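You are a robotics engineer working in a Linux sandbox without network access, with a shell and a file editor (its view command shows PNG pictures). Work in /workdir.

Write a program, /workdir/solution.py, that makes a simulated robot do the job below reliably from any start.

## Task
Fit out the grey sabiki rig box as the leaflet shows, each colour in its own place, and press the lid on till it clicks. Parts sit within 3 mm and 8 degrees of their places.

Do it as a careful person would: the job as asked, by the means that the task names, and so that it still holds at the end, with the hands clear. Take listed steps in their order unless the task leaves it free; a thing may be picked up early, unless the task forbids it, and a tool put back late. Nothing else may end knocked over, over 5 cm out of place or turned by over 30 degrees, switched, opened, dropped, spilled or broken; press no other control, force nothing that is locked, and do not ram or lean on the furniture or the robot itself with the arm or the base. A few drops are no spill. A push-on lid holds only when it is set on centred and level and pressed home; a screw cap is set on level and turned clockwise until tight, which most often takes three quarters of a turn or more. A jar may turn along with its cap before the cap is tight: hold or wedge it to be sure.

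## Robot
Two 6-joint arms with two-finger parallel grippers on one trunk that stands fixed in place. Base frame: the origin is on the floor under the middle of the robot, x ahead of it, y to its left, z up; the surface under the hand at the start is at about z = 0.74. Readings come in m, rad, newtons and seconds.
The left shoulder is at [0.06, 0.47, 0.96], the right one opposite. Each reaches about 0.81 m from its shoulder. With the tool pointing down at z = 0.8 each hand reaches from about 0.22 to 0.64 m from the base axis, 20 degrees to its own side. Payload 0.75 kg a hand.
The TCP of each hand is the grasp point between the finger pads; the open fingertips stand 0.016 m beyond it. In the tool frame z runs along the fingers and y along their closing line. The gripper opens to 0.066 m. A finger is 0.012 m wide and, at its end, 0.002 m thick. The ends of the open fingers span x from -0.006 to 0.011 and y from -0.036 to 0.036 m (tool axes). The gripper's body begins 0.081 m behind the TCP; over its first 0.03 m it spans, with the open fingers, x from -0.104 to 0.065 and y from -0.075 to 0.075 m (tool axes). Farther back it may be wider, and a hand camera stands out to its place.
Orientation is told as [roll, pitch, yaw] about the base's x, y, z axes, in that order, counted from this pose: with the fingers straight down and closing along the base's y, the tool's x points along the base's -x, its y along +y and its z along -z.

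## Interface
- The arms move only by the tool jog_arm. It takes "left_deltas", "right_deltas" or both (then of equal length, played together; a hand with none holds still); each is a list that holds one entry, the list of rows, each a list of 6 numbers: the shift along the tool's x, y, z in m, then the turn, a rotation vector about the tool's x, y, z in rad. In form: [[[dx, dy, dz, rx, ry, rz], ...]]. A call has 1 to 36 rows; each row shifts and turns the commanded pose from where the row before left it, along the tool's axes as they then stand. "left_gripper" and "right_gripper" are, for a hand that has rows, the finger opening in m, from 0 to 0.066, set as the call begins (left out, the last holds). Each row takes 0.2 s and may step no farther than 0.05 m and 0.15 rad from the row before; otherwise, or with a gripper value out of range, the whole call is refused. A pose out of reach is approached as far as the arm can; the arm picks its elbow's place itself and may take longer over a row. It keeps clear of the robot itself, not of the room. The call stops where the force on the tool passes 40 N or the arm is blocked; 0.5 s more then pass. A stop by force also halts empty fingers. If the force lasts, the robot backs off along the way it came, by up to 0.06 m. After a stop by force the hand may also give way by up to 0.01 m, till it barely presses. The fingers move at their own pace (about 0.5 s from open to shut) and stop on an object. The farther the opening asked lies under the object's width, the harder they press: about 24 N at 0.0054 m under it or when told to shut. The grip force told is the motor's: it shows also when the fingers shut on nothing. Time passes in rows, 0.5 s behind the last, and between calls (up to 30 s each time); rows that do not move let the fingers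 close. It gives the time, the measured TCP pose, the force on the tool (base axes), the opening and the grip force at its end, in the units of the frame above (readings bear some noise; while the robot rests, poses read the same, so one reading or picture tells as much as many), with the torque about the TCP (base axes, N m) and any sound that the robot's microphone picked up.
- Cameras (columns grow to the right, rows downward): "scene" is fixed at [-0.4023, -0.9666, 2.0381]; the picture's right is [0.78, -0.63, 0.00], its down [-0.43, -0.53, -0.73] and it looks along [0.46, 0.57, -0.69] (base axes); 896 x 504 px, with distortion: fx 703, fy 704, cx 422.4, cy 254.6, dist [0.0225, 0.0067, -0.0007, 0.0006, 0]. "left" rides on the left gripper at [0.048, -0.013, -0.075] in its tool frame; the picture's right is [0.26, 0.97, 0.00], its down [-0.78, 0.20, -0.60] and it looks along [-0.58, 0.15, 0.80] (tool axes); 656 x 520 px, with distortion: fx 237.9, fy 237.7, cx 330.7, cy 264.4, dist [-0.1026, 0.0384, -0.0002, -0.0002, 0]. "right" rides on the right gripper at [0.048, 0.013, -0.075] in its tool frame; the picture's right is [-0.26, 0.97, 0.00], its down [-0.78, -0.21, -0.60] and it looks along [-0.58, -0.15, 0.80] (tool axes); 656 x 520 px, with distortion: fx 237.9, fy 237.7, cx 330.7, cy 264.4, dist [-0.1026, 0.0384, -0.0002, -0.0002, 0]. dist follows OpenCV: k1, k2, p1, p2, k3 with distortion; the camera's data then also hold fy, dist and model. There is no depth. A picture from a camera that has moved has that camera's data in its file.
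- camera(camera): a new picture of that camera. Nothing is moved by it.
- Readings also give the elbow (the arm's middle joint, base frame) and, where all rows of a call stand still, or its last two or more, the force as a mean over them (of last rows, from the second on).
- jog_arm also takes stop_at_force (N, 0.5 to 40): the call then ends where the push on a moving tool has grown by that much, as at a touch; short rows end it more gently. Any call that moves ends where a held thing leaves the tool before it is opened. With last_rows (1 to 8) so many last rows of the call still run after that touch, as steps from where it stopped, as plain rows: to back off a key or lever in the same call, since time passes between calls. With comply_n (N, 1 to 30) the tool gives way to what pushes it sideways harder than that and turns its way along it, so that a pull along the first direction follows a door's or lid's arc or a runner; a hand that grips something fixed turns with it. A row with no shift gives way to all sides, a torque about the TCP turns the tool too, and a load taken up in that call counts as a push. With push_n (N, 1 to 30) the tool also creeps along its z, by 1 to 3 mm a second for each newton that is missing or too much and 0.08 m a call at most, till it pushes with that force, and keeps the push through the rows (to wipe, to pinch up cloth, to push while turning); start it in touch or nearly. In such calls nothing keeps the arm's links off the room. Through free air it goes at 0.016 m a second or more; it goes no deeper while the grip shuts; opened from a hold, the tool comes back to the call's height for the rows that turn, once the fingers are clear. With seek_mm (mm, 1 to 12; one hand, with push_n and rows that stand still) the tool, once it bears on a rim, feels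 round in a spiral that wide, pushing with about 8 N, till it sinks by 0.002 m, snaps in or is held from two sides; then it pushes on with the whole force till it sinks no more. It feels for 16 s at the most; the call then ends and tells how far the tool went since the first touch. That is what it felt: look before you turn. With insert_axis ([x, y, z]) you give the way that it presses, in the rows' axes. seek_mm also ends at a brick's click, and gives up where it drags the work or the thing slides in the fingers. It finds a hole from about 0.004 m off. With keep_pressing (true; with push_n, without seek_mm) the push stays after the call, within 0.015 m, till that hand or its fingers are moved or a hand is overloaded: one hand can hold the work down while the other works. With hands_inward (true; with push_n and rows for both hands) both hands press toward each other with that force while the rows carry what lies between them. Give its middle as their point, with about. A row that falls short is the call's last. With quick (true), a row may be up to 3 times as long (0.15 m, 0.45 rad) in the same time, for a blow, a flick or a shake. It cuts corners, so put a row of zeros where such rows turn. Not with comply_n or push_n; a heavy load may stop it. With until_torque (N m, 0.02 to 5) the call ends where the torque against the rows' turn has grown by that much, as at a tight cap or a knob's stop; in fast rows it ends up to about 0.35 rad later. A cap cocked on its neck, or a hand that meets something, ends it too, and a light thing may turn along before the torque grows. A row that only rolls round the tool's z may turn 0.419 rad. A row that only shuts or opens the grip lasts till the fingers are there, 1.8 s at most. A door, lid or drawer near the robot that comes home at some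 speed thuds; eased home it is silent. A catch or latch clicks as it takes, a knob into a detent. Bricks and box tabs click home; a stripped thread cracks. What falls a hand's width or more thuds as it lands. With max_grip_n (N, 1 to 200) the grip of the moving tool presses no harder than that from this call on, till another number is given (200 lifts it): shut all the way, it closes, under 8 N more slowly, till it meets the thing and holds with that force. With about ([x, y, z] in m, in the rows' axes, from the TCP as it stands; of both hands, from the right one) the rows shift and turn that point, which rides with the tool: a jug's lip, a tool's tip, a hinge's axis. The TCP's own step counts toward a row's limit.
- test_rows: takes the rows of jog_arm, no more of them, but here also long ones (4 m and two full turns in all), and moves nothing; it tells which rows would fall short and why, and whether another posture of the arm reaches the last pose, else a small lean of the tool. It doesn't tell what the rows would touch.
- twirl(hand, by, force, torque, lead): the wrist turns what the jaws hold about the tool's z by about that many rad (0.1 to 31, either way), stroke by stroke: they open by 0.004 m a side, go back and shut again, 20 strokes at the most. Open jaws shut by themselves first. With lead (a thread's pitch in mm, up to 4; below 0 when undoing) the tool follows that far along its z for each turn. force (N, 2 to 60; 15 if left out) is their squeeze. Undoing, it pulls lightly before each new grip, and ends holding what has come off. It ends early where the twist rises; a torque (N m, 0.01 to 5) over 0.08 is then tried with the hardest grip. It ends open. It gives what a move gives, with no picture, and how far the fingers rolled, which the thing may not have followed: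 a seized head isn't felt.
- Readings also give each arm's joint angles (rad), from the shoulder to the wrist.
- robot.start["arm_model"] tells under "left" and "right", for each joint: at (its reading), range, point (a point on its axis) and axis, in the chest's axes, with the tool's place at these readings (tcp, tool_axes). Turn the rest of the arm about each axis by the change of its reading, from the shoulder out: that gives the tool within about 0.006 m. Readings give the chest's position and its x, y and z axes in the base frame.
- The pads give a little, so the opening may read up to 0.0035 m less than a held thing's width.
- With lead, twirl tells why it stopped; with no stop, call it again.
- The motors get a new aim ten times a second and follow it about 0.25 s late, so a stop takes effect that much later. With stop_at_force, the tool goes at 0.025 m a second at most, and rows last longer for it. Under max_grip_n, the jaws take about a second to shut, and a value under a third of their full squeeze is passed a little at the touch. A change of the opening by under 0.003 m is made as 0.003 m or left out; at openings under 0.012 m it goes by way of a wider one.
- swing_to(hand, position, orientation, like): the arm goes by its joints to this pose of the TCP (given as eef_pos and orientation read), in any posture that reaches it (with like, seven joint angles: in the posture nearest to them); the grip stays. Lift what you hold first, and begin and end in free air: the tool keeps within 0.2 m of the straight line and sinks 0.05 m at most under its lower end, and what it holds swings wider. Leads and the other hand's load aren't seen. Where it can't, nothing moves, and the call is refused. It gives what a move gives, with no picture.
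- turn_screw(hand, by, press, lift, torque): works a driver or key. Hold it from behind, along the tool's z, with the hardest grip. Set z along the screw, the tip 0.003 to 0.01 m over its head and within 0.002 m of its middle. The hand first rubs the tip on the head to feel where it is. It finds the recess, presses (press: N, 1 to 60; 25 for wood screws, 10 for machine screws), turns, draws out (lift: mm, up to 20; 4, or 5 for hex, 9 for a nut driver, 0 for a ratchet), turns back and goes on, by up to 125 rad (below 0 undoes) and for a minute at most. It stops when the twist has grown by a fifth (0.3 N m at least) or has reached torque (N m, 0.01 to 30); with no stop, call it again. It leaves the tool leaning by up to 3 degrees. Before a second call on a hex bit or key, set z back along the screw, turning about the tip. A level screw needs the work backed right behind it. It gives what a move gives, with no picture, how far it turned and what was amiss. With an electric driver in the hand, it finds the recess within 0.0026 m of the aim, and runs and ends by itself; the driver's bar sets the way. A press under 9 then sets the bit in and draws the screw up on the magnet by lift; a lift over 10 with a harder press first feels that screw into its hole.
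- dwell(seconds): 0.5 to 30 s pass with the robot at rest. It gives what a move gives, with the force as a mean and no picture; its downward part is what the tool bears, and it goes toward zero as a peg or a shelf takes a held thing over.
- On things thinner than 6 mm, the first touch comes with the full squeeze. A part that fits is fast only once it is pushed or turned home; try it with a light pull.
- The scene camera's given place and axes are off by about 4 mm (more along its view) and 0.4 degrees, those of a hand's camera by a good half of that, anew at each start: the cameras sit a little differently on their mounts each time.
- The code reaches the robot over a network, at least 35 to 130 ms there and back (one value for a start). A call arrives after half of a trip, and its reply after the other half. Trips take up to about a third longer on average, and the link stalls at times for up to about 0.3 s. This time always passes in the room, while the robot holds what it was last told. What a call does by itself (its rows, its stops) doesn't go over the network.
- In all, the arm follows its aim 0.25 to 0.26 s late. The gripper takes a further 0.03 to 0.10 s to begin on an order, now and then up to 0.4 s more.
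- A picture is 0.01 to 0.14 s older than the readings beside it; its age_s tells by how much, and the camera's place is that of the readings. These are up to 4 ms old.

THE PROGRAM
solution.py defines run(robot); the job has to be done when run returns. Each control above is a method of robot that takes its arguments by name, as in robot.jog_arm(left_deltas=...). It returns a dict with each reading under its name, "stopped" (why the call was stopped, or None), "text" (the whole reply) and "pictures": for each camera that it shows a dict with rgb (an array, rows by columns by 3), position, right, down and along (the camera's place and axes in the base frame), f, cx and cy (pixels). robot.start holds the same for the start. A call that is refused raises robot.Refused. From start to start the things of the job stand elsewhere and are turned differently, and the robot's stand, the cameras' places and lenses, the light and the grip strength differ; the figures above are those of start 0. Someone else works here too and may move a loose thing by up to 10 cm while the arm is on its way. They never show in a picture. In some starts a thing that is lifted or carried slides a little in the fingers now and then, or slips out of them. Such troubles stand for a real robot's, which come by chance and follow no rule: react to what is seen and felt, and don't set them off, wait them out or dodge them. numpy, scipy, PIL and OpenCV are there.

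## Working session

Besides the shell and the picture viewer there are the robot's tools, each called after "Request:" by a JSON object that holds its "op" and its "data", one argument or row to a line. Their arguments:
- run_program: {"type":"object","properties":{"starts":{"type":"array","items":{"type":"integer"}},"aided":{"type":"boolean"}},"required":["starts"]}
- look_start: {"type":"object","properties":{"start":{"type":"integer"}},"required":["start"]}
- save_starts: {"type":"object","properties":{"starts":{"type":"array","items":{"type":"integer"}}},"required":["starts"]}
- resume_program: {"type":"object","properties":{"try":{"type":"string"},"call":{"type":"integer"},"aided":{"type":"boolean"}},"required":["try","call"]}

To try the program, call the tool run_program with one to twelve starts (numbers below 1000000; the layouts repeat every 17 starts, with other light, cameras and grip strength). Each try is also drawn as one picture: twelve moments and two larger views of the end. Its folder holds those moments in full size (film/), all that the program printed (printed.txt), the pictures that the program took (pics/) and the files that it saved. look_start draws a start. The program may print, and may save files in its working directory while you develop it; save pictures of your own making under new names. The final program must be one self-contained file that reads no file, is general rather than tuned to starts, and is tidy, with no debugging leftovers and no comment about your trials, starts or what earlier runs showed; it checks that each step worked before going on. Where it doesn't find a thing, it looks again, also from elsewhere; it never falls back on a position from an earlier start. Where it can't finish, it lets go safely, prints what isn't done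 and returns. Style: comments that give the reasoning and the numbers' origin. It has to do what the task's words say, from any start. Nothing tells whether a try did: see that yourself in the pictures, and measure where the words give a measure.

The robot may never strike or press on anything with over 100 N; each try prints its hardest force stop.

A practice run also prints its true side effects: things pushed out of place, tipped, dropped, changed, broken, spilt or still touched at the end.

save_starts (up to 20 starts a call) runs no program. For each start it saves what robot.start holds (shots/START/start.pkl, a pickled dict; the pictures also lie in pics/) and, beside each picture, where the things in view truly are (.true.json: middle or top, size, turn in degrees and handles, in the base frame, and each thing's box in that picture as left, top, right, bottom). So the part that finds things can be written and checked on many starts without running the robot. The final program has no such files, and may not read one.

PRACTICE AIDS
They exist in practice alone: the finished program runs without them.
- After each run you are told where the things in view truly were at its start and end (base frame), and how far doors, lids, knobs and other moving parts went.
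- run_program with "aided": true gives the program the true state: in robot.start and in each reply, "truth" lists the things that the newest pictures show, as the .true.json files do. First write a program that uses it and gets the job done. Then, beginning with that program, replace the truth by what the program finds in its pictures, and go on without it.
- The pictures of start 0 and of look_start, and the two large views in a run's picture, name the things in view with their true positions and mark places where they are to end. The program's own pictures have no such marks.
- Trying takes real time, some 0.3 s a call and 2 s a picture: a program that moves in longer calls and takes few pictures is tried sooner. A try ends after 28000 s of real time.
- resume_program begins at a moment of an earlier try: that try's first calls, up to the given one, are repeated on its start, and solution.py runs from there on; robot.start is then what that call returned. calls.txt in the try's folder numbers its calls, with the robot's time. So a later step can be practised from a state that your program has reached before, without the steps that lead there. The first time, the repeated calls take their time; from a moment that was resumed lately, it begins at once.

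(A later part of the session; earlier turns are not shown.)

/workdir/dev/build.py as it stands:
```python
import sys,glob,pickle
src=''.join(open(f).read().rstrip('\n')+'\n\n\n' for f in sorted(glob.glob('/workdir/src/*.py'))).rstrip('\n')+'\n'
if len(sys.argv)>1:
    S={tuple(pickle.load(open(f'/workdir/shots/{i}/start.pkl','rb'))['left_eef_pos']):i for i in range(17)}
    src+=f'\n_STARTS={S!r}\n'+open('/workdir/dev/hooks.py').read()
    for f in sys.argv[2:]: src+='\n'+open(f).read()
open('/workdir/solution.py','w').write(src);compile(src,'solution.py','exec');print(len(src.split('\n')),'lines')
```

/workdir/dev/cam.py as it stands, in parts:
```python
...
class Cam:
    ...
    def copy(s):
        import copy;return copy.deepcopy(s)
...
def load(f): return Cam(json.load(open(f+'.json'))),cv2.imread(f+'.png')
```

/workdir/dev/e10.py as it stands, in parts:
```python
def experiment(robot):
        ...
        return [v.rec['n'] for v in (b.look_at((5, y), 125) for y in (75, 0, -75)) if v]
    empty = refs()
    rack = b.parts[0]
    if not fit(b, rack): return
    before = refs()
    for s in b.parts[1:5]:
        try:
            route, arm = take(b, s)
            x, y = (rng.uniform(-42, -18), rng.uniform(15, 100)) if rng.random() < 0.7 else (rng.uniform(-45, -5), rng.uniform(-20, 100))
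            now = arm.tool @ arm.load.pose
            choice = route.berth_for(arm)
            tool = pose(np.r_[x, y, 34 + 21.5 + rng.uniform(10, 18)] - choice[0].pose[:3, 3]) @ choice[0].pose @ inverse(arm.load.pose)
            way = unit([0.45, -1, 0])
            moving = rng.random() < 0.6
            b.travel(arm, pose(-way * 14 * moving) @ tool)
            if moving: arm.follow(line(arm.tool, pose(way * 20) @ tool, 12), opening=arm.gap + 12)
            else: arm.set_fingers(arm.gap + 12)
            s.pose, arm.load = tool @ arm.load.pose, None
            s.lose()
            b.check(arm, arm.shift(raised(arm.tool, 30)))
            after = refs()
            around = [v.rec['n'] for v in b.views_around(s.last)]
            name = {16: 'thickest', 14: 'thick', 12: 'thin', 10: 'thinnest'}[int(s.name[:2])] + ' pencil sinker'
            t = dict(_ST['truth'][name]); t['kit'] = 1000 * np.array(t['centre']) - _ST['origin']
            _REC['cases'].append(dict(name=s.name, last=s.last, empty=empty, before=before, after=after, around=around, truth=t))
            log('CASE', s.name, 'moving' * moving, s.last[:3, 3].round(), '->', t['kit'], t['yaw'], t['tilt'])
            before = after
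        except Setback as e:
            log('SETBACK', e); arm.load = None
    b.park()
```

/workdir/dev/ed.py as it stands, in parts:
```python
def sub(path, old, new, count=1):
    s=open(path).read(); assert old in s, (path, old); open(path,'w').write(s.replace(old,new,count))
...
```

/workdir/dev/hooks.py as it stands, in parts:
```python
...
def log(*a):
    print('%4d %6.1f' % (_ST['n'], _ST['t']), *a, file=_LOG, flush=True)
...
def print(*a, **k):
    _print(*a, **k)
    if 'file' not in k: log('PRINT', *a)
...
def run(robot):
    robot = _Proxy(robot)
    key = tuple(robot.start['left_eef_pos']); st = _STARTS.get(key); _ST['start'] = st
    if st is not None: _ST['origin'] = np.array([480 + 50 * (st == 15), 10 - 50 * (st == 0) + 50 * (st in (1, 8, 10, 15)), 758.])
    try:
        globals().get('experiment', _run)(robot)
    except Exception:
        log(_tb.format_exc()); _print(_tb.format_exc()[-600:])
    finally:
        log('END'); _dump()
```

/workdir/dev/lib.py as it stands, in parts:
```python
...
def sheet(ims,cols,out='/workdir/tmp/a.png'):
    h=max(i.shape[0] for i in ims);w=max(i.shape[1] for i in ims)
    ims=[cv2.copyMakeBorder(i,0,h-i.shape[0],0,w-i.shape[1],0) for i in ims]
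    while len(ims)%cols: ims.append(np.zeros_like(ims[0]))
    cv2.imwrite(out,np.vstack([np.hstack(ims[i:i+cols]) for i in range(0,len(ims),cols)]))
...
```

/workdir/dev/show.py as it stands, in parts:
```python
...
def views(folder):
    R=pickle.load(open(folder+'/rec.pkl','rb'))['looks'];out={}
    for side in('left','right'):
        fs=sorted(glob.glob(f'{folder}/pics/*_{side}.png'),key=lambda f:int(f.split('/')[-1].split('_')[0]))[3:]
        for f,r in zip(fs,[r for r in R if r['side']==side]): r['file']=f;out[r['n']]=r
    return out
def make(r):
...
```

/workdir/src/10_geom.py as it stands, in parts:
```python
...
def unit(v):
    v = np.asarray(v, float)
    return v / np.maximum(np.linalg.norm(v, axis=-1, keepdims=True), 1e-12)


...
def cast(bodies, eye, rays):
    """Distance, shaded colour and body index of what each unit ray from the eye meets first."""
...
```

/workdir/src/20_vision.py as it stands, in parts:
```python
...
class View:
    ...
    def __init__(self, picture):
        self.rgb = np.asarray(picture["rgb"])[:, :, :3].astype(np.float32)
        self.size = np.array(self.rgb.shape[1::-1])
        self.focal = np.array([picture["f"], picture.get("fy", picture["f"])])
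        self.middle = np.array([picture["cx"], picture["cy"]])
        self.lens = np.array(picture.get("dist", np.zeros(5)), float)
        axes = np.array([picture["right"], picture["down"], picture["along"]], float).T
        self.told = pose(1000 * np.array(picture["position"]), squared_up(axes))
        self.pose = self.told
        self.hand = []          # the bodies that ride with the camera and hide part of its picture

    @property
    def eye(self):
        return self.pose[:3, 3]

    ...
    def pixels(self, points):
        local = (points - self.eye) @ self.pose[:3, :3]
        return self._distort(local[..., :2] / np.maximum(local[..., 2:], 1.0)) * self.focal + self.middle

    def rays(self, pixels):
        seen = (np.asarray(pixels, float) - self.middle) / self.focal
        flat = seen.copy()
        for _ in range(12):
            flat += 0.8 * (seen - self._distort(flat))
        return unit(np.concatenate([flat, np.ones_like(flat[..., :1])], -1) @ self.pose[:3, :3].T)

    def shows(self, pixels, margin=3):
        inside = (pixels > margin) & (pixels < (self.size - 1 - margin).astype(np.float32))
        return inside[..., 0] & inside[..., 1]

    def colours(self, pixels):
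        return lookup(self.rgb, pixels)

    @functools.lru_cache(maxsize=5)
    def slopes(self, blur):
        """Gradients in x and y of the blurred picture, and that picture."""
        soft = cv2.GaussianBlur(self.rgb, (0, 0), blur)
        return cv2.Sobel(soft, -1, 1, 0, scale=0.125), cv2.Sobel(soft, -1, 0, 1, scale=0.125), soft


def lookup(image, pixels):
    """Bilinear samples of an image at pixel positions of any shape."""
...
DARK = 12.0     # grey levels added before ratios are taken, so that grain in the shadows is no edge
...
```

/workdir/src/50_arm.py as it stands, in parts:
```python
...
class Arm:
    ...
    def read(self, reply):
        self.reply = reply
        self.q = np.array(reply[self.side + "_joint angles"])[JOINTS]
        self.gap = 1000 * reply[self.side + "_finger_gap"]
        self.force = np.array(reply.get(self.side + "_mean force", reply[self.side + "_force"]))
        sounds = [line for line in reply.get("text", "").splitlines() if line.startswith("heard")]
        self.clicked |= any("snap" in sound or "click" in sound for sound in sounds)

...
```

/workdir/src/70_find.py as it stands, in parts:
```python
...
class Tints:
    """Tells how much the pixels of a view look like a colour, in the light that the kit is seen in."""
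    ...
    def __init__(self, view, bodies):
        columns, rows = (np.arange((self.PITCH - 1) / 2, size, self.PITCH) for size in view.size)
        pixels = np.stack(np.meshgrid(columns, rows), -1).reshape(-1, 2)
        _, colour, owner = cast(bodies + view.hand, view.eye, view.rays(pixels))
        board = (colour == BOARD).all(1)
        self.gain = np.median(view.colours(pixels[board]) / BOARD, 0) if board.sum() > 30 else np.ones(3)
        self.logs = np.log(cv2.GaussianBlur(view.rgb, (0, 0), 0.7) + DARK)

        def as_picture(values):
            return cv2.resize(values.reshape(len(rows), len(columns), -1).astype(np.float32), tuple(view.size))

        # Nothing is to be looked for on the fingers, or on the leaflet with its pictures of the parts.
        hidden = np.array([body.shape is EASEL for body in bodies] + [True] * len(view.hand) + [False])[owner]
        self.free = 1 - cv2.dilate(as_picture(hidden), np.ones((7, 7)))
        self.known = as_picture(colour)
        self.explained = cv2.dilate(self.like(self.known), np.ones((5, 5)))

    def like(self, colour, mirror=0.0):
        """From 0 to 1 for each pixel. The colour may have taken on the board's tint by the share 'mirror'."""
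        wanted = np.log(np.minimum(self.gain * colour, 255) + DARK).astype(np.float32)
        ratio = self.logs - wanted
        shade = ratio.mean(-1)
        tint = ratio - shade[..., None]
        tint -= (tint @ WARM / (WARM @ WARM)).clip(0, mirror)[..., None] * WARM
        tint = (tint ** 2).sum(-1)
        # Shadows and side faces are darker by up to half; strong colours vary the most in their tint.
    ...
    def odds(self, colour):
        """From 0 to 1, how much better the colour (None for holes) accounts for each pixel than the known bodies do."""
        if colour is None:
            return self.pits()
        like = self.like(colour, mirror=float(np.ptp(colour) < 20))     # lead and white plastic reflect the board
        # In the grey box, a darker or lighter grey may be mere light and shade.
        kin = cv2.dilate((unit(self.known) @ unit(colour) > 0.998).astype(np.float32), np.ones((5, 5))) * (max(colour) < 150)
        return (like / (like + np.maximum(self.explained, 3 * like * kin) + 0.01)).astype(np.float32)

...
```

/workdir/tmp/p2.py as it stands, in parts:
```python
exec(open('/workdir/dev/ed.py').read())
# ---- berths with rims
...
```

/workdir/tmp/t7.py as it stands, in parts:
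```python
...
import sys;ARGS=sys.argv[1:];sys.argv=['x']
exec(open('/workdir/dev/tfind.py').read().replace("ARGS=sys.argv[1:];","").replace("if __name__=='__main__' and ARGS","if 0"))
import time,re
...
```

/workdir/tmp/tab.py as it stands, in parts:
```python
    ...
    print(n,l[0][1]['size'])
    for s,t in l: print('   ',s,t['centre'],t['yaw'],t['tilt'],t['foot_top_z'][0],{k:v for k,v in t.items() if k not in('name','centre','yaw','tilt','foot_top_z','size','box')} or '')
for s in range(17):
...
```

```bash
cd /workdir && python3 - <<'E'
s=open('dev/hooks.py').read()
s=s.replace("""    try:
        globals().get('experiment', _run)(robot)""","""    if 'long divider' in _ST['truth']: _ST['origin'] = 1000 * np.array(_ST['truth']['long divider']['centre']) - (80, -250, 16)
    try:
        globals().get('experiment', _run)(robot)""")
open('dev/hooks.py','w').write(s)
s=open('dev/e10.py').read()
s=s.replace("(rng.uniform(-42, -18), rng.uniform(15, 100)) if rng.random() < 0.7 else (rng.uniform(-45, -5), rng.uniform(-20, 100))","(rng.uniform(-30, -14), rng.uniform(10, 100)) if rng.random() < 0.5 else (rng.uniform(-35, 10), rng.uniform(-40, 12))")
s=s.replace("t['kit'] = 1000 * np.array(t['centre']) - _ST['origin']","t['kit'] = 1000 * np.array(t['centre']) - (1000 * np.array(_ST['truth']['long divider']['centre']) - (80, -250, 16))")
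open('dev/e10.py','w').write(s)
E
python3 dev/build.py dev dev/e10.py; rm -rf runs/02[7-9]_*/pics; df -h /workdir | tail -1
```

```text
2536 lines
/dev/vda        252G  3.8G   78G   5% /
```

Request:
{"op": "run_program", "data": {
  "starts": [0,2,3,6,8,11,15],
  "aided": true
}}

```text
start 0: the program ran to its end; ended at 343 s after 140 calls; force stops 0; side effects: none; picture: runs/033_start0/film.png
truly, at the start (base frame, m): sinker rack middle [0.323, 0.031, 0.773], turned 87.0 degrees; thinnest pencil sinker middle [0.325, 0.19, 0.783], turned -90.0 degrees; thin pencil sinker middle [0.325, 0.27, 0.783], turned -90.0 degrees; thick pencil sinker middle [0.325, 0.15, 0.783], turned -90.0 degrees; thickest pencil sinker middle [0.325, 0.23, 0.783], turned -90.0 degrees; long divider middle [0.56, -0.29, 0.774], turned -90.0 degrees; short divider middle [0.34, -0.06, 0.775], turned -90.0 degrees; short divider middle [0.34, -0.105, 0.775], turned -90.0 degrees; green bead tube middle [0.562, -0.157, 0.781], turned 79.0 degrees; pink bead tube middle [0.343, -0.268, 0.781], turned -171.0 degrees; snap carton middle [0.64, -0.294, 0.754], turned 102.0 degrees; red rig winder middle [0.465, 0.179, 0.784], turned 0.0 degrees; orange rig winder middle [0.465, 0.281, 0.784], turned 0.0 degrees; yellow rig winder middle [0.465, 0.111, 0.784], turned 0.0 degrees; green rig winder middle [0.465, 0.247, 0.784], turned 0.0 degrees; teal rig winder middle [0.465, 0.315, 0.784], turned 0.0 degrees
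truly, at the end (base frame, m): sinker rack middle [0.448, 0.017, 0.777], turned -90.0 degrees; thinnest pencil sinker middle [0.493, 0.053, 0.769], turned -90.0 degrees; thin pencil sinker middle [0.458, -0.011, 0.814], turned -90.0 degrees; thick pencil sinker middle [0.459, 0.085, 0.783], turned 66.0 degrees; thickest pencil sinker middle [0.487, -0.04, 0.776], turned -90.0 degrees; long divider middle [0.56, -0.29, 0.774], turned -90.0 degrees; short divider middle [0.34, -0.06, 0.775], turned -90.0 degrees; short divider middle [0.34, -0.105, 0.775], turned -90.0 degrees; green bead tube middle [0.562, -0.157, 0.781], turned 79.0 degrees; pink bead tube middle [0.343, -0.268, 0.781], turned -171.0 degrees; snap carton middle [0.64, -0.294, 0.754], turned 102.0 degrees; red rig winder middle [0.465, 0.179, 0.785], turned 0.0 degrees; orange rig winder middle [0.465, 0.281, 0.785], turned 0.0 degrees; yellow rig winder middle [0.465, 0.115, 0.787], turned -86.0 degrees; green rig winder middle [0.465, 0.247, 0.785], turned 0.0 degrees; teal rig winder middle [0.465, 0.315, 0.785], turned 0.0 degrees

start 2: the program ran to its end; ended at 278 s after 125 calls; force stops 0; side effects: none; picture: runs/033_start2/film.png
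truly, at the start (base frame, m): sinker rack middle [0.328, 0.04, 0.773], turned -24.0 degrees; thinnest pencil sinker middle [0.325, 0.24, 0.783], turned -90.0 degrees; thin pencil sinker middle [0.325, 0.32, 0.783], turned -90.0 degrees; thick pencil sinker middle [0.325, 0.2, 0.783], turned -90.0 degrees; thickest pencil sinker middle [0.325, 0.28, 0.783], turned -90.0 degrees; long divider middle [0.56, -0.24, 0.774], turned -90.0 degrees; short divider middle [0.34, -0.01, 0.775], turned -90.0 degrees; short divider middle [0.34, -0.055, 0.775], turned -90.0 degrees; green bead tube middle [0.32, -0.171, 0.781], turned 0.0 degrees; pink bead tube middle [0.573, 0.06, 0.781], turned 85.0 degrees; snap carton middle [0.368, -0.157, 0.782], turned 12.0 degrees; red rig winder middle [0.465, 0.229, 0.784], turned 0.0 degrees; orange rig winder middle [0.465, 0.331, 0.784], turned 0.0 degrees; yellow rig winder middle [0.465, 0.161, 0.784], turned 0.0 degrees; green rig winder middle [0.465, 0.297, 0.784], turned 0.0 degrees; teal rig winder middle [0.465, 0.365, 0.784], turned 0.0 degrees
truly, at the end (base frame, m): sinker rack middle [0.448, 0.068, 0.777], turned -90.0 degrees; thinnest pencil sinker middle [0.439, 0.031, 0.797], turned -169.0 degrees; thin pencil sinker middle [0.491, 0.042, 0.77], turned -82.0 degrees; thick pencil sinker middle [0.452, -0.006, 0.78], turned 10.0 degrees; thickest pencil sinker middle [0.449, 0.095, 0.814], turned -91.0 degrees; long divider middle [0.56, -0.24, 0.774], turned -90.0 degrees; short divider middle [0.34, -0.01, 0.775], turned -90.0 degrees; short divider middle [0.34, -0.055, 0.775], turned -90.0 degrees; green bead tube middle [0.32, -0.171, 0.781], turned 0.0 degrees; pink bead tube middle [0.573, 0.06, 0.781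], turned 85.0 degrees; snap carton middle [0.368, -0.157, 0.782], turned 12.0 degrees; red rig winder middle [0.465, 0.229, 0.785], turned 0.0 degrees; orange rig winder middle [0.465, 0.331, 0.785], turned 0.0 degrees; yellow rig winder middle [0.465, 0.161, 0.785], turned 0.0 degrees; green rig winder middle [0.465, 0.297, 0.785], turned 0.0 degrees; teal rig winder middle [0.465, 0.365, 0.785], turned 0.0 degrees

start 3: the program ran to its end; ended at 321 s after 138 calls; force stops 0; side effects: none; picture: runs/033_start3/film.png
truly, at the start (base frame, m): sinker rack middle [0.318, 0.052, 0.773], turned 171.0 degrees; thinnest pencil sinker middle [0.325, 0.24, 0.783], turned -90.0 degrees; thin pencil sinker middle [0.325, 0.32, 0.783], turned -90.0 degrees; thick pencil sinker middle [0.325, 0.2, 0.783], turned -90.0 degrees; thickest pencil sinker middle [0.325, 0.28, 0.783], turned -90.0 degrees; long divider middle [0.56, -0.24, 0.774], turned -90.0 degrees; short divider middle [0.34, -0.01, 0.775], turned -90.0 degrees; short divider middle [0.34, -0.055, 0.775], turned -90.0 degrees; green bead tube middle [0.615, -0.215, 0.751], turned 71.0 degrees; pink bead tube middle [0.388, -0.086, 0.781], turned 53.0 degrees; snap carton middle [0.33, -0.114, 0.782], turned -69.0 degrees; red rig winder middle [0.465, 0.229, 0.784], turned 0.0 degrees; orange rig winder middle [0.465, 0.331, 0.784], turned 0.0 degrees; yellow rig winder middle [0.465, 0.161, 0.784], turned 0.0 degrees; green rig winder middle [0.465, 0.297, 0.784], turned 0.0 degrees; teal rig winder middle [0.465, 0.365, 0.784], turned 0.0 degrees
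truly, at the end (base frame, m): sinker rack middle [0.448, 0.068, 0.777], turned -90.0 degrees; thinnest pencil sinker middle [0.483, -0.004, 0.783], turned -179.0 degrees; thin pencil sinker middle [0.436, 0.015, 0.792], turned -98.0 degrees; thick pencil sinker middle [0.459, -0.011, 0.78], turned 168.0 degrees; thickest pencil sinker middle [0.487, 0.043, 0.785], turned -126.0 degrees; long divider middle [0.56, -0.24, 0.774], turned -90.0 degrees; short divider middle [0.34, -0.01, 0.775], turned -90.0 degrees; short divider middle [0.34, -0.055, 0.775], turned -90.0 degrees; green bead tube middle [0.615, -0.215, 0.751], turned 71.0 degrees; pink bead tube middle [0.388, -0.086, 0.781], turned 54.0 degrees; snap carton middle [0.33, -0.114, 0.782], turned -69.0 degrees; red rig winder middle [0.465, 0.229, 0.785], turned 0.0 degrees; orange rig winder middle [0.465, 0.331, 0.784], turned 0.0 degrees; yellow rig winder middle [0.465, 0.161, 0.785], turned 0.0 degrees; green rig winder middle [0.465, 0.297, 0.784], turned 0.0 degrees; teal rig winder middle [0.465, 0.365, 0.784], turned 0.0 degrees
sinker rack: it slipped out of the fingers

start 6: the program ran to its end; ended at 289 s after 127 calls; force stops 0; side effects: none; picture: runs/033_start6/film.png
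truly, at the start (base frame, m): sinker rack middle [0.351, 0.075, 0.773], turned -95.0 degrees; thinnest pencil sinker middle [0.325, 0.24, 0.783], turned -90.0 degrees; thin pencil sinker middle [0.325, 0.32, 0.783], turned -90.0 degrees; thick pencil sinker middle [0.325, 0.2, 0.783], turned -90.0 degrees; thickest pencil sinker middle [0.325, 0.28, 0.783], turned -90.0 degrees; long divider middle [0.56, -0.24, 0.774], turned -90.0 degrees; short divider middle [0.34, -0.01, 0.775], turned -90.0 degrees; short divider middle [0.34, -0.055, 0.775], turned -90.0 degrees; green bead tube middle [0.606, -0.225, 0.763], turned 88.0 degrees; pink bead tube middle [0.358, -0.081, 0.781], turned 178.0 degrees; snap carton middle [0.368, -0.203, 0.782], turned -64.0 degrees; red rig winder middle [0.465, 0.229, 0.784], turned 0.0 degrees; orange rig winder middle [0.465, 0.331, 0.784], turned 0.0 degrees; yellow rig winder middle [0.465, 0.161, 0.784], turned 0.0 degrees; green rig winder middle [0.465, 0.297, 0.784], turned 0.0 degrees; teal rig winder middle [0.465, 0.365, 0.784], turned 0.0 degrees
truly, at the end (base frame, m): sinker rack middle [0.448, 0.068, 0.777], turned -90.0 degrees; thinnest pencil sinker middle [0.412, 0.012, 0.772], turned -97.0 degrees; thin pencil sinker middle [0.444, 0.003, 0.791], turned -72.0 degrees; thick pencil sinker middle [0.468, 0.007, 0.778], turned -73.0 degrees; thickest pencil sinker middle [0.482, 0.026, 0.8], turned -90.0 degrees; long divider middle [0.56, -0.24, 0.774], turned -90.0 degrees; short divider middle [0.34, -0.01, 0.775], turned -90.0 degrees; short divider middle [0.34, -0.055, 0.775], turned -90.0 degrees; green bead tube middle [0.606, -0.225, 0.763], turned 88.0 degrees; pink bead tube middle [0.358,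 -0.081, 0.781], turned 178.0 degrees; snap carton middle [0.368, -0.203, 0.782], turned -64.0 degrees; red rig winder middle [0.465, 0.229, 0.784], turned 0.0 degrees; orange rig winder middle [0.465, 0.331, 0.784], turned 0.0 degrees; yellow rig winder middle [0.465, 0.161, 0.784], turned 0.0 degrees; green rig winder middle [0.465, 0.297, 0.784], turned 0.0 degrees; teal rig winder middle [0.465, 0.365, 0.784], turned 0.0 degrees

start 8: the program ran to its end; ended at 278 s after 129 calls; force stops 0; side effects: none; picture: runs/033_start8/film.png
truly, at the start (base frame, m): sinker rack middle [0.34, 0.135, 0.773], turned -90.0 degrees; thinnest pencil sinker middle [0.325, 0.29, 0.783], turned -90.0 degrees; thin pencil sinker middle [0.325, 0.37, 0.783], turned -90.0 degrees; thick pencil sinker middle [0.325, 0.25, 0.783], turned -90.0 degrees; thickest pencil sinker middle [0.325, 0.33, 0.783], turned -90.0 degrees; long divider middle [0.56, -0.19, 0.774], turned -90.0 degrees; short divider middle [0.34, 0.04, 0.775], turned -90.0 degrees; short divider middle [0.34, -0.005, 0.775], turned -90.0 degrees; green bead tube middle [0.324, -0.128, 0.781], turned 10.0 degrees; pink bead tube middle [0.564, 0.101, 0.781], turned 34.0 degrees; snap carton middle [0.331, -0.083, 0.782], turned -105.0 degrees; red rig winder middle [0.465, 0.279, 0.784], turned 0.0 degrees; orange rig winder middle [0.465, 0.381, 0.784], turned 0.0 degrees; yellow rig winder middle [0.465, 0.211, 0.784], turned 0.0 degrees; green rig winder middle [0.465, 0.347, 0.784], turned 0.0 degrees; teal rig winder middle [0.465, 0.415, 0.784], turned 0.0 degrees
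truly, at the end (base frame, m): sinker rack middle [0.448, 0.117, 0.777], turned -89.0 degrees; thinnest pencil sinker middle [0.389, 0.135, 0.763], turned -65.0 degrees; thin pencil sinker middle [0.45, 0.088, 0.792], turned -139.0 degrees; thick pencil sinker middle [0.467, 0.187, 0.782], turned -28.0 degrees; thickest pencil sinker middle [0.451, 0.196, 0.783], turned -109.0 degrees; long divider middle [0.56, -0.19, 0.774], turned -90.0 degrees; short divider middle [0.34, 0.04, 0.775], turned -90.0 degrees; short divider middle [0.34, -0.005, 0.775], turned -90.0 degrees; green bead tube middle [0.324, -0.128, 0.781], turned 10.0 degrees; pink bead tube middle [0.564, 0.101, 0.781], turned 34.0 degrees; snap carton middle [0.331, -0.083, 0.782], turned -105.0 degrees; red rig winder middle [0.465, 0.279, 0.785], turned 0.0 degrees; orange rig winder middle [0.465, 0.381, 0.785], turned 0.0 degrees; yellow rig winder middle [0.464, 0.223, 0.789], turned -99.0 degrees; green rig winder middle [0.465, 0.347, 0.785], turned 0.0 degrees; teal rig winder middle [0.465, 0.415, 0.785], turned 0.0 degrees

start 11: the program ran to its end; ended at 281 s after 128 calls; force stops 0; side effects: none; picture: runs/033_start11/film.png
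truly, at the start (base frame, m): sinker rack middle [0.319, 0.053, 0.773], turned 6.0 degrees; thinnest pencil sinker middle [0.325, 0.24, 0.783], turned -90.0 degrees; thin pencil sinker middle [0.325, 0.32, 0.783], turned -90.0 degrees; thick pencil sinker middle [0.325, 0.2, 0.783], turned -90.0 degrees; thickest pencil sinker middle [0.325, 0.28, 0.783], turned -90.0 degrees; long divider middle [0.56, -0.24, 0.774], turned -90.0 degrees; short divider middle [0.34, -0.01, 0.775], turned -90.0 degrees; short divider middle [0.34, -0.055, 0.775], turned -90.0 degrees; green bead tube middle [0.335, -0.19, 0.781], turned -90.0 degrees; pink bead tube middle [0.352, -0.087, 0.781], turned -23.0 degrees; snap carton middle [0.352, -0.253, 0.782], turned -58.0 degrees; red rig winder middle [0.465, 0.229, 0.784], turned 0.0 degrees; orange rig winder middle [0.465, 0.331, 0.784], turned 0.0 degrees; yellow rig winder middle [0.465, 0.161, 0.784], turned 0.0 degrees; green rig winder middle [0.465, 0.297, 0.784], turned 0.0 degrees; teal rig winder middle [0.465, 0.365, 0.784], turned 0.0 degrees
truly, at the end (base frame, m): sinker rack middle [0.449, 0.068, 0.777], turned -90.0 degrees; thinnest pencil sinker middle [0.485, 0.085, 0.781], turned -90.0 degrees; thin pencil sinker middle [0.456, 0.106, 0.814], turned -90.0 degrees; thick pencil sinker middle [0.44, 0.011, 0.787], turned 50.0 degrees; thickest pencil sinker middle [0.46, -0.011, 0.782], turned -96.0 degrees; long divider middle [0.56, -0.24, 0.774], turned -90.0 degrees; short divider middle [0.34, -0.01, 0.775], turned -90.0 degrees; short divider middle [0.34, -0.055, 0.775], turned -90.0 degrees; green bead tube middle [0.335, -0.19, 0.781], turned -90.0 degrees; pink bead tube middle [0.352, -0.087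, 0.781], turned -23.0 degrees; snap carton middle [0.352, -0.253, 0.782], turned -58.0 degrees; red rig winder middle [0.465, 0.229, 0.785], turned 0.0 degrees; orange rig winder middle [0.465, 0.331, 0.785], turned 0.0 degrees; yellow rig winder middle [0.465, 0.161, 0.785], turned 0.0 degrees; green rig winder middle [0.465, 0.297, 0.785], turned 0.0 degrees; teal rig winder middle [0.465, 0.365, 0.785], turned 0.0 degrees

start 15: the program ran to its end; ended at 275 s after 126 calls; force stops 0; side effects: none; picture: runs/033_start15/film.png
truly, at the start (base frame, m): sinker rack middle [0.39, 0.135, 0.773], turned -90.0 degrees; thinnest pencil sinker middle [0.375, 0.29, 0.783], turned -90.0 degrees; thin pencil sinker middle [0.375, 0.37, 0.783], turned -90.0 degrees; thick pencil sinker middle [0.375, 0.25, 0.783], turned -90.0 degrees; thickest pencil sinker middle [0.375, 0.33, 0.783], turned -90.0 degrees; long divider middle [0.61, -0.19, 0.774], turned -90.0 degrees; short divider middle [0.39, 0.04, 0.775], turned -90.0 degrees; short divider middle [0.39, -0.005, 0.775], turned -90.0 degrees; green bead tube middle [0.419, -0.093, 0.781], turned -19.0 degrees; pink bead tube middle [0.447, 0.073, 0.781], turned 91.0 degrees; snap carton middle [0.418, -0.145, 0.782], turned -167.0 degrees; red rig winder middle [0.515, 0.279, 0.784], turned 0.0 degrees; orange rig winder middle [0.515, 0.381, 0.784], turned 0.0 degrees; yellow rig winder middle [0.515, 0.211, 0.784], turned 0.0 degrees; green rig winder middle [0.515, 0.347, 0.784], turned 0.0 degrees; teal rig winder middle [0.515, 0.415, 0.784], turned 0.0 degrees
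truly, at the end (base frame, m): sinker rack middle [0.498, 0.119, 0.777], turned -90.0 degrees; thinnest pencil sinker middle [0.553, 0.104, 0.783], turned -72.0 degrees; thin pencil sinker middle [0.462, 0.124, 0.764], turned -171.0 degrees; thick pencil sinker middle [0.543, 0.09, 0.771], turned -82.0 degrees; thickest pencil sinker middle [0.171, 0.067, 0.054], turned 149.0 degrees; long divider middle [0.61, -0.19, 0.774], turned -90.0 degrees; short divider middle [0.39, 0.04, 0.775], turned -90.0 degrees; short divider middle [0.39, -0.005, 0.775], turned -90.0 degrees; green bead tube middle [0.419, -0.093, 0.781], turned -19.0 degrees; pink bead tube middle [0.447, 0.073, 0.781], turned 91.0 degrees; snap carton middle [0.418, -0.145, 0.782], turned -167.0 degrees; red rig winder middle [0.515, 0.279, 0.785], turned 0.0 degrees; orange rig winder middle [0.515, 0.381, 0.785], turned 0.0 degrees; yellow rig winder middle [0.515, 0.211, 0.785], turned 0.0 degrees; green rig winder middle [0.515, 0.347, 0.785], turned 0.0 degrees; teal rig winder middle [0.515, 0.415, 0.785], turned 0.0 degrees
```

```bash
cd /workdir && cat > tmp/c0.py <<'E'
import sys;argv=sys.argv;sys.argv=sys.argv[:1]
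exec(open('/workdir/dev/show.py').read())
def cases(runs=('033',)):
    out=[]
    for run in runs:
        for d in sorted(glob.glob(f'/workdir/runs/{run}_start*'),key=lambda s:int(s.split('start')[-1])):
            C=pickle.load(open(d+'/rec.pkl','rb')).get('cases',[]);V=views(d)
            for i,c in enumerate(C): c['V']=V;c['id']=d.split('start')[-1]+'/'+c['name'][:2];c['earlier']=C[:i];out.append(c)
    return out
E
cat > tmp/c1.py <<'E'
exec(open('/workdir/tmp/c0.py').read())
ims=[]
for c in cases():
    t=c['truth'];print(c['id'],c['last'][:3,3].round(),'->',t['kit'].round(),t['yaw'],t['tilt'],(1000*np.array(t['foot_top_z'])-758).round(),len(c['before']),len(c['after']),len(c['around']))
    v=min((make(c['V'][n]) for n in c['after']),key=lambda v:abs(v.eye[1]-t['kit'][1]));u=v.pixels(t['kit']).round().astype(int)
    im=cv2.getRectSubPix(v.rgb[:,:,::-1].copy(),(110,110),tuple(map(float,u)));im=(cv2.resize(im/255,None,fx=2,fy=2,interpolation=cv2.INTER_CUBIC).clip(0,1)**.7*255).astype(np.uint8)
    cv2.putText(im,c['id'],(5,18),0,.6,(0,255,255),1);ims.append(im)
sheet(ims,7)
E
python3 tmp/c1.py
```

```text
0/16 [ -5. -16.  66.] -> [ 7.  1. 18.] -90.0 90 [ 8. 29.] 3 3 3
0/14 [-21. 100.  70.] -> [-21. 125.  25.] 68.0 115 [ 9. 42.] 3 3 3
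0/12 [ 4. -8. 66.] -> [-22.  29.  56.] -90.0 0 [34. 77.] 3 3 3
0/10 [-16.  90.  69.] -> [13. 93. 11.] -90.0 101 [ 2. 20.] 3 3 3
2/16 [-22.  71.  71.] -> [-31.  85.  56.] -91.0 0 [34. 77.] 3 3 3
2/14 [-27.  11.  67.] -> [-27.  13.  56.] -90.0 0 [34. 77.] 3 3 3
2/12 [  7. -20.  67.] -> [-21.  14.  56.] -90.0 0 [34. 77.] 3 3 3
2/10 [ -7. -29.  68.] -> [-41.  21.  39.] -169.0 90 [33. 45.] 3 3 3
3/16 [-27.  25.  71.] -> [ 7. 33. 27.] -126.0 138 [ 5. 48.] 3 3 3
3/14 [-13.  -8.  66.] -> [-23. -21.  22.] -179.0 90 [14. 30.] 3 3 3
3/12 [-27. -18.  67.] -> [-44.   5.  34.] -98.0 35 [12. 57.] 3 3 3
3/10 [  5. -25.  66.] -> [  3. -14.  25.] -179.0 90 [19. 31.] 3 3 3
6/16 [ 2. 12. 67.] -> [ 1. 16. 42.] -90.0 0 [20. 63.] 3 3 3
6/14 [-24. -29.  68.] -> [-12.  -3.  20.] -74.0 102 [ 6. 34.] 3 3 3
6/12 [-19. -30.  72.] -> [-35.  -5.  34.] -83.0 45 [14. 55.] 3 3 3
6/10 [-34. -10.  66.] -> [-68.   2.  14.] -97.0 60 [-1. 30.] 3 3 3
8/16 [-17.  81.  69.] -> [-29. 136.  25.] -107.0 58 [ 6. 45.] 3 3 3
8/14 [-28.  98.  71.] -> [-13. 127.  24.] -28.0 113 [ 7. 41.] 3 3 3
8/12 [-27.  29.  69.] -> [-30.  28.  34.] -139.0 0 [12. 55.] 3 3 3
8/10 [-30.  91.  72.] -> [-91.  75.   5.] -65.0 90 [-1. 11.] 3 3 3
11/16 [-32. -38.  73.] -> [-21. -21.  23.] -100.0 71 [ 6. 40.] 3 3 3
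11/14 [-23.  23.  69.] -> [-30.  39.  56.] -88.0 0 [34. 77.] 3 3 3
11/12 [-18.  81.  69.] -> [-24.  96.  56.] -90.0 0 [34. 77.] 3 3 3
11/10 [-29.  55.  70.] -> [ 5. 75. 23.] -90.0 90 [16. 29.] 3 3 3
15/16 [-27.  93.  73.] -> [-359.    7. -704.] 149.0 90 [-714. -695.] 3 3 3
15/14 [-3.  7. 69.] -> [13. 30. 13.] -83.0 101 [-1. 27.] 3 3 3
15/12 [-30.  43.  73.] -> [-68.  64.   6.] -171.0 90 [-2. 14.] 3 3 3
15/10 [-16.  42.  71.] -> [23. 44. 25.] -72.0 92 [17. 33.] 3 3 3
```

View /workdir/tmp/a.png

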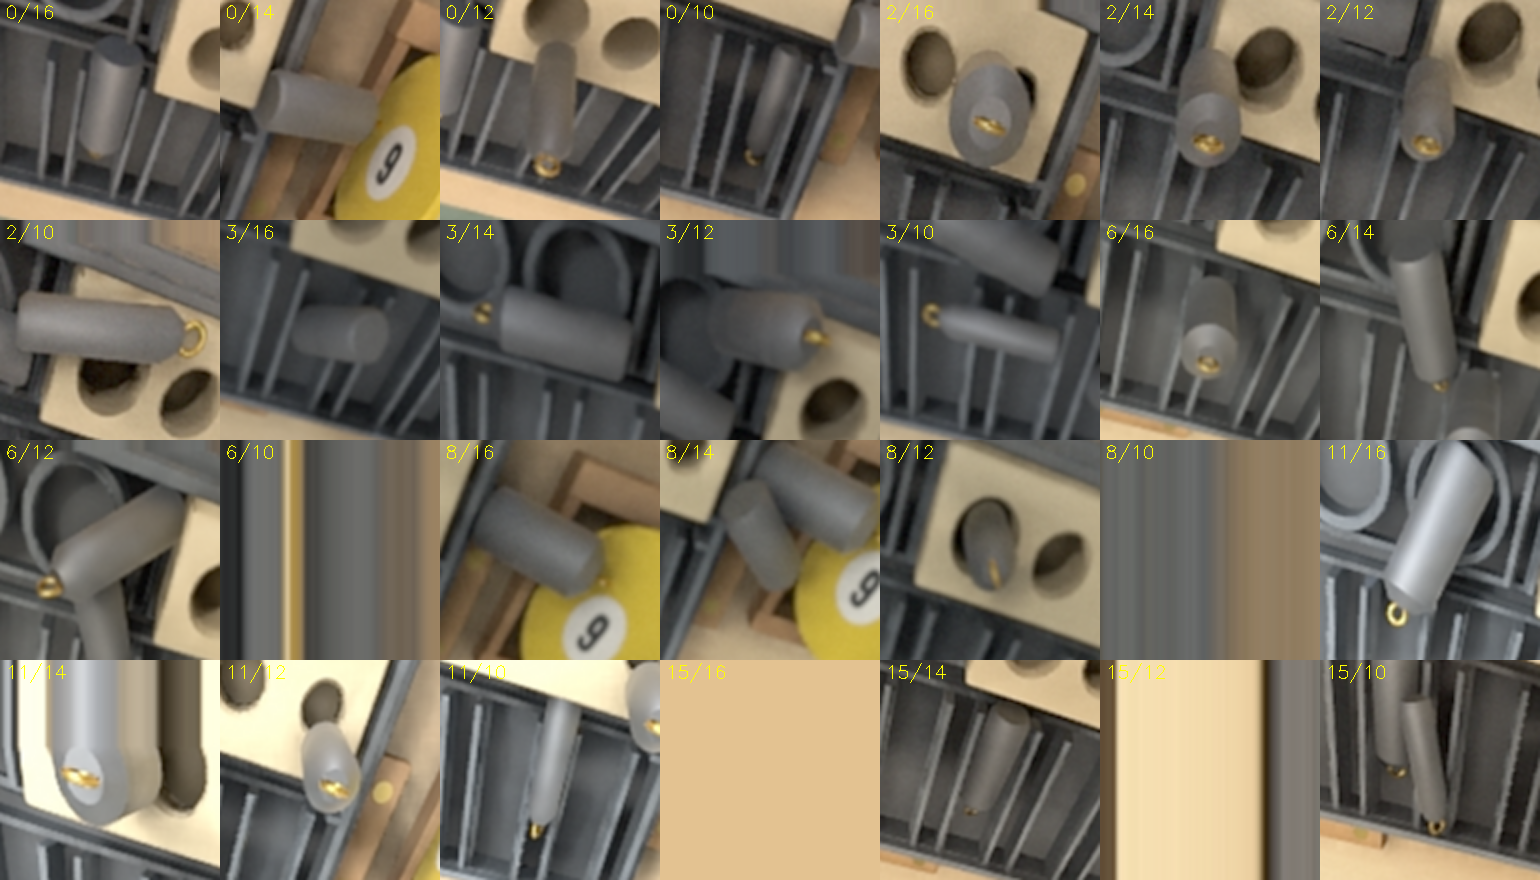

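```bash
cd /workdir && cat > tmp/c2.py <<'E'
exec(open('/workdir/tmp/c0.py').read())
def prep(c,n):
    v=make(c['V'][n]);v.bodies=v.fix+[p for p in v.parts if p.pose is not None];return v
def changed(view,bodies,earlier):
    P=2
    columns,rows=(np.arange((P-1)/2,s,P) for s in view.size)
    pixels=np.stack(np.meshgrid(columns,rows),-1).reshape(-1,2);rays=view.rays(pixels)
    ground=view.eye+rays*((12-view.eye[2])/np.minimum(rays[:,2],-1e-3))[:,None]
    sel=np.flatnonzero((np.abs(ground[:,:2])<(80,140)).all(1))
    depth,_,owner=cast(bodies+view.hand,view.eye,rays[sel]);sel,depth=sel[owner==0],depth[owner==0]
    pts=view.eye+rays[sel]*depth[:,None]
    then=np.zeros((len(pixels),4),np.float32)
    for e in earlier:
        far=np.linalg.norm(pts-e.eye,axis=1);way=unit(pts-e.eye);u=e.pixels(pts)
        ok=e.shows(u)&(cast(e.bodies+e.hand,e.eye,way)[0]>far-2)
        w=ok*np.exp(25*((way*rays[sel]).sum(1)-1))
        logs=np.log(lookup(cv2.GaussianBlur(e.rgb,(0,0),1),u)+DARK)
        then[sel]+=w[:,None]*np.c_[logs,np.ones(len(u))]
    then=then.reshape(len(rows),len(columns),4);known=then[...,3]>1e-9
    now=np.log(lookup(cv2.GaussianBlur(view.rgb,(0,0),1),pixels)+DARK).reshape(len(rows),len(columns),3)
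    then=then[...,:3]/np.maximum(then[...,3:],1e-30)
    then+=np.median((now-then)[known],0);then[~known]=now[~known]
    return now,then,known
if __name__=='__main__':
    ims=[]
    for c in [c for c in cases() if c['id'] in('0/16','0/10','3/16','6/14','15/14')]:
        refs=[prep(c,n) for n in c['before']];t=c['truth']
        row=[]
        for grp in('after','around'):
            v=min((prep(c,n) for n in c[grp]),key=lambda v:abs(v.eye[1]-t['kit'][1]));t0=time.time()
            now,then,known=changed(v,v.bodies,refs);u=v.pixels(t['kit'])/2
            d=now-then
            for im in (np.exp(now)/255,np.exp(then)/255,.5+d*.8):
                im=cv2.getRectSubPix(im[:,:,::-1].astype(np.float32).copy(),(120,90),tuple(map(float,u)));ims.append((cv2.resize(im,None,fx=2,fy=2).clip(0,1)**.8*255).astype(np.uint8))
    print(time.time()-t0);sheet(ims,6)
E
python3 tmp/c2.py
```

```text
0.08882474899291992
```

View /workdir/tmp/a.png

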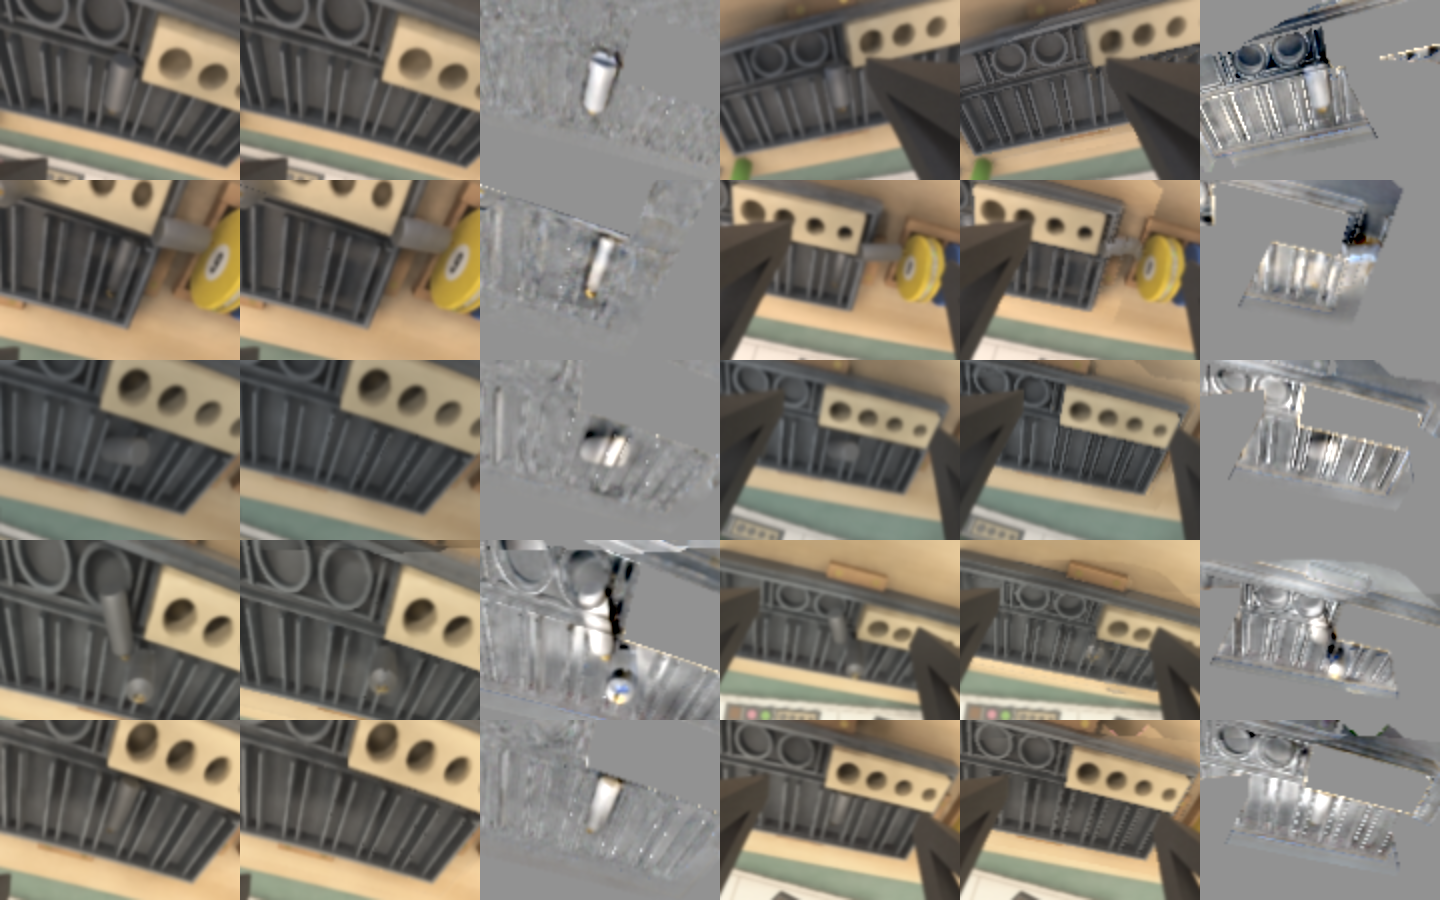

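```bash
cd /workdir && cat dev/ed.py && cat > tmp/p1.py <<'E'
exec(open('/workdir/dev/ed.py').read())
sub(V,'''        self.hand = []          # the bodies that ride with the camera and hide part of its picture
''','''        self.hand = []          # the bodies that ride with the camera and hide part of its picture
        self.before = None      # an earlier view of the same camera from the same place
''')
sub(V,'''    @functools.lru_cache(maxsize=5)
    def slopes''','''    def logs(self):
        return np.log(cv2.GaussianBlur(self.rgb, (0, 0), 0.7) + DARK)

    @functools.lru_cache(maxsize=5)
    def slopes''')
sub(F,'''        _, colour, owner = cast(bodies + view.hand, view.eye, view.rays(pixels))
        board =''','''        depth, colour, owner = cast(bodies + view.hand, view.eye, view.rays(pixels))
        board =''')
sub(F,'''        self.logs = np.log(cv2.GaussianBlur(view.rgb, (0, 0), 0.7) + DARK)
''','''        self.logs = view.logs()
''')
sub(F,'''        self.explained = cv2.dilate(self.like(self.known), np.ones((5, 5)))
''','''        self.explained = cv2.dilate(self.like(self.known), np.ones((5, 5)))
        self.new = None         # from 0 to 1, how much each pixel differs from an earlier view's
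        if view.before:
            moved = as_picture(view.before.pixels(view.eye + view.rays(pixels) * depth.clip(0, 999)[:, None]) - pixels)
            gained = (self.logs - lookup(view.before.logs(), np.dstack(np.indices(self.free.shape)[::-1]) + moved)).mean(-1)
            gained -= np.median(gained[self.free > 0.5])
            # A thing that has come also darkens what is around it, so only what is lighter counts in full.
            change = cv2.GaussianBlur(np.maximum(gained, -0.4 * gained), (0, 0), 1.5)
            self.new = change ** 4 / (change ** 4 + 0.1 ** 4)
''')
sub(F,'''        # In the grey box, a darker or lighter grey may be mere light and shade.
''','''        if self.new is not None:
            return (self.new * like / (like + 0.03)).astype(np.float32)
        # In the grey box, a darker or lighter grey may be mere light and shade.
''')
E
python3 tmp/p1.py && cat > tmp/c3.py <<'E'
exec(open('/workdir/tmp/c0.py').read())
def setup(c):
    after=[make(c['V'][n]) for n in c['after']]
    for v,n in zip(after,c['before']):
        e=make(c['V'][n]);v.before=e if e.rec['side']==v.rec['side'] else None
    v=after[0];part=[p for p in v.parts if p.name==c['name']][0];part.pose=None;part.last=c['last']
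    others=v.fix+[p for p in v.parts if p.pose is not None]
    return after,[make(c['V'][n]) for n in c['around']],part,others
if __name__=='__main__':
    ims=[]
    for c in cases():
        after,around,part,others=setup(c);t=c['truth']
        v=min((v for v in after if v.before),key=lambda v:abs(v.eye[1]-t['kit'][1]));u=v.pixels(t['kit'])
        o=Tints(v,others).odds(part.colour)
        im=cv2.getRectSubPix(o,(220,220),tuple(map(float,u)));im=np.dstack([(im*255).astype(np.uint8)]*3).copy()
        cv2.putText(im,c['id']+' '+''.join(w.rec['side'][0] if w.before else '-' for w in after),(5,18),0,.6,(0,255,255),1);ims.append(cv2.copyMakeBorder(im,1,0,1,0,0,value=(0,0,255)))
    sheet(ims,7)
E
python3 tmp/c3.py
```

```text
def sub(path, old, new, count=1):
    s=open(path).read(); assert old in s, (path, old); open(path,'w').write(s.replace(old,new,count))
def between(path, a, b, new):
    s=open(path).read(); i=s.index(a); j=s.index(b,i) if b else len(s); open(path,'w').write(s[:i]+new+s[j:])
G,V,K,P,A,L,F,B,W=['/workdir/src/'+n+'.py' for n in('10_geom','20_vision','30_kit','40_parts','50_arm','60_plan','70_find','80_bench','85_work')];H='/workdir/dev/hooks.py'
```

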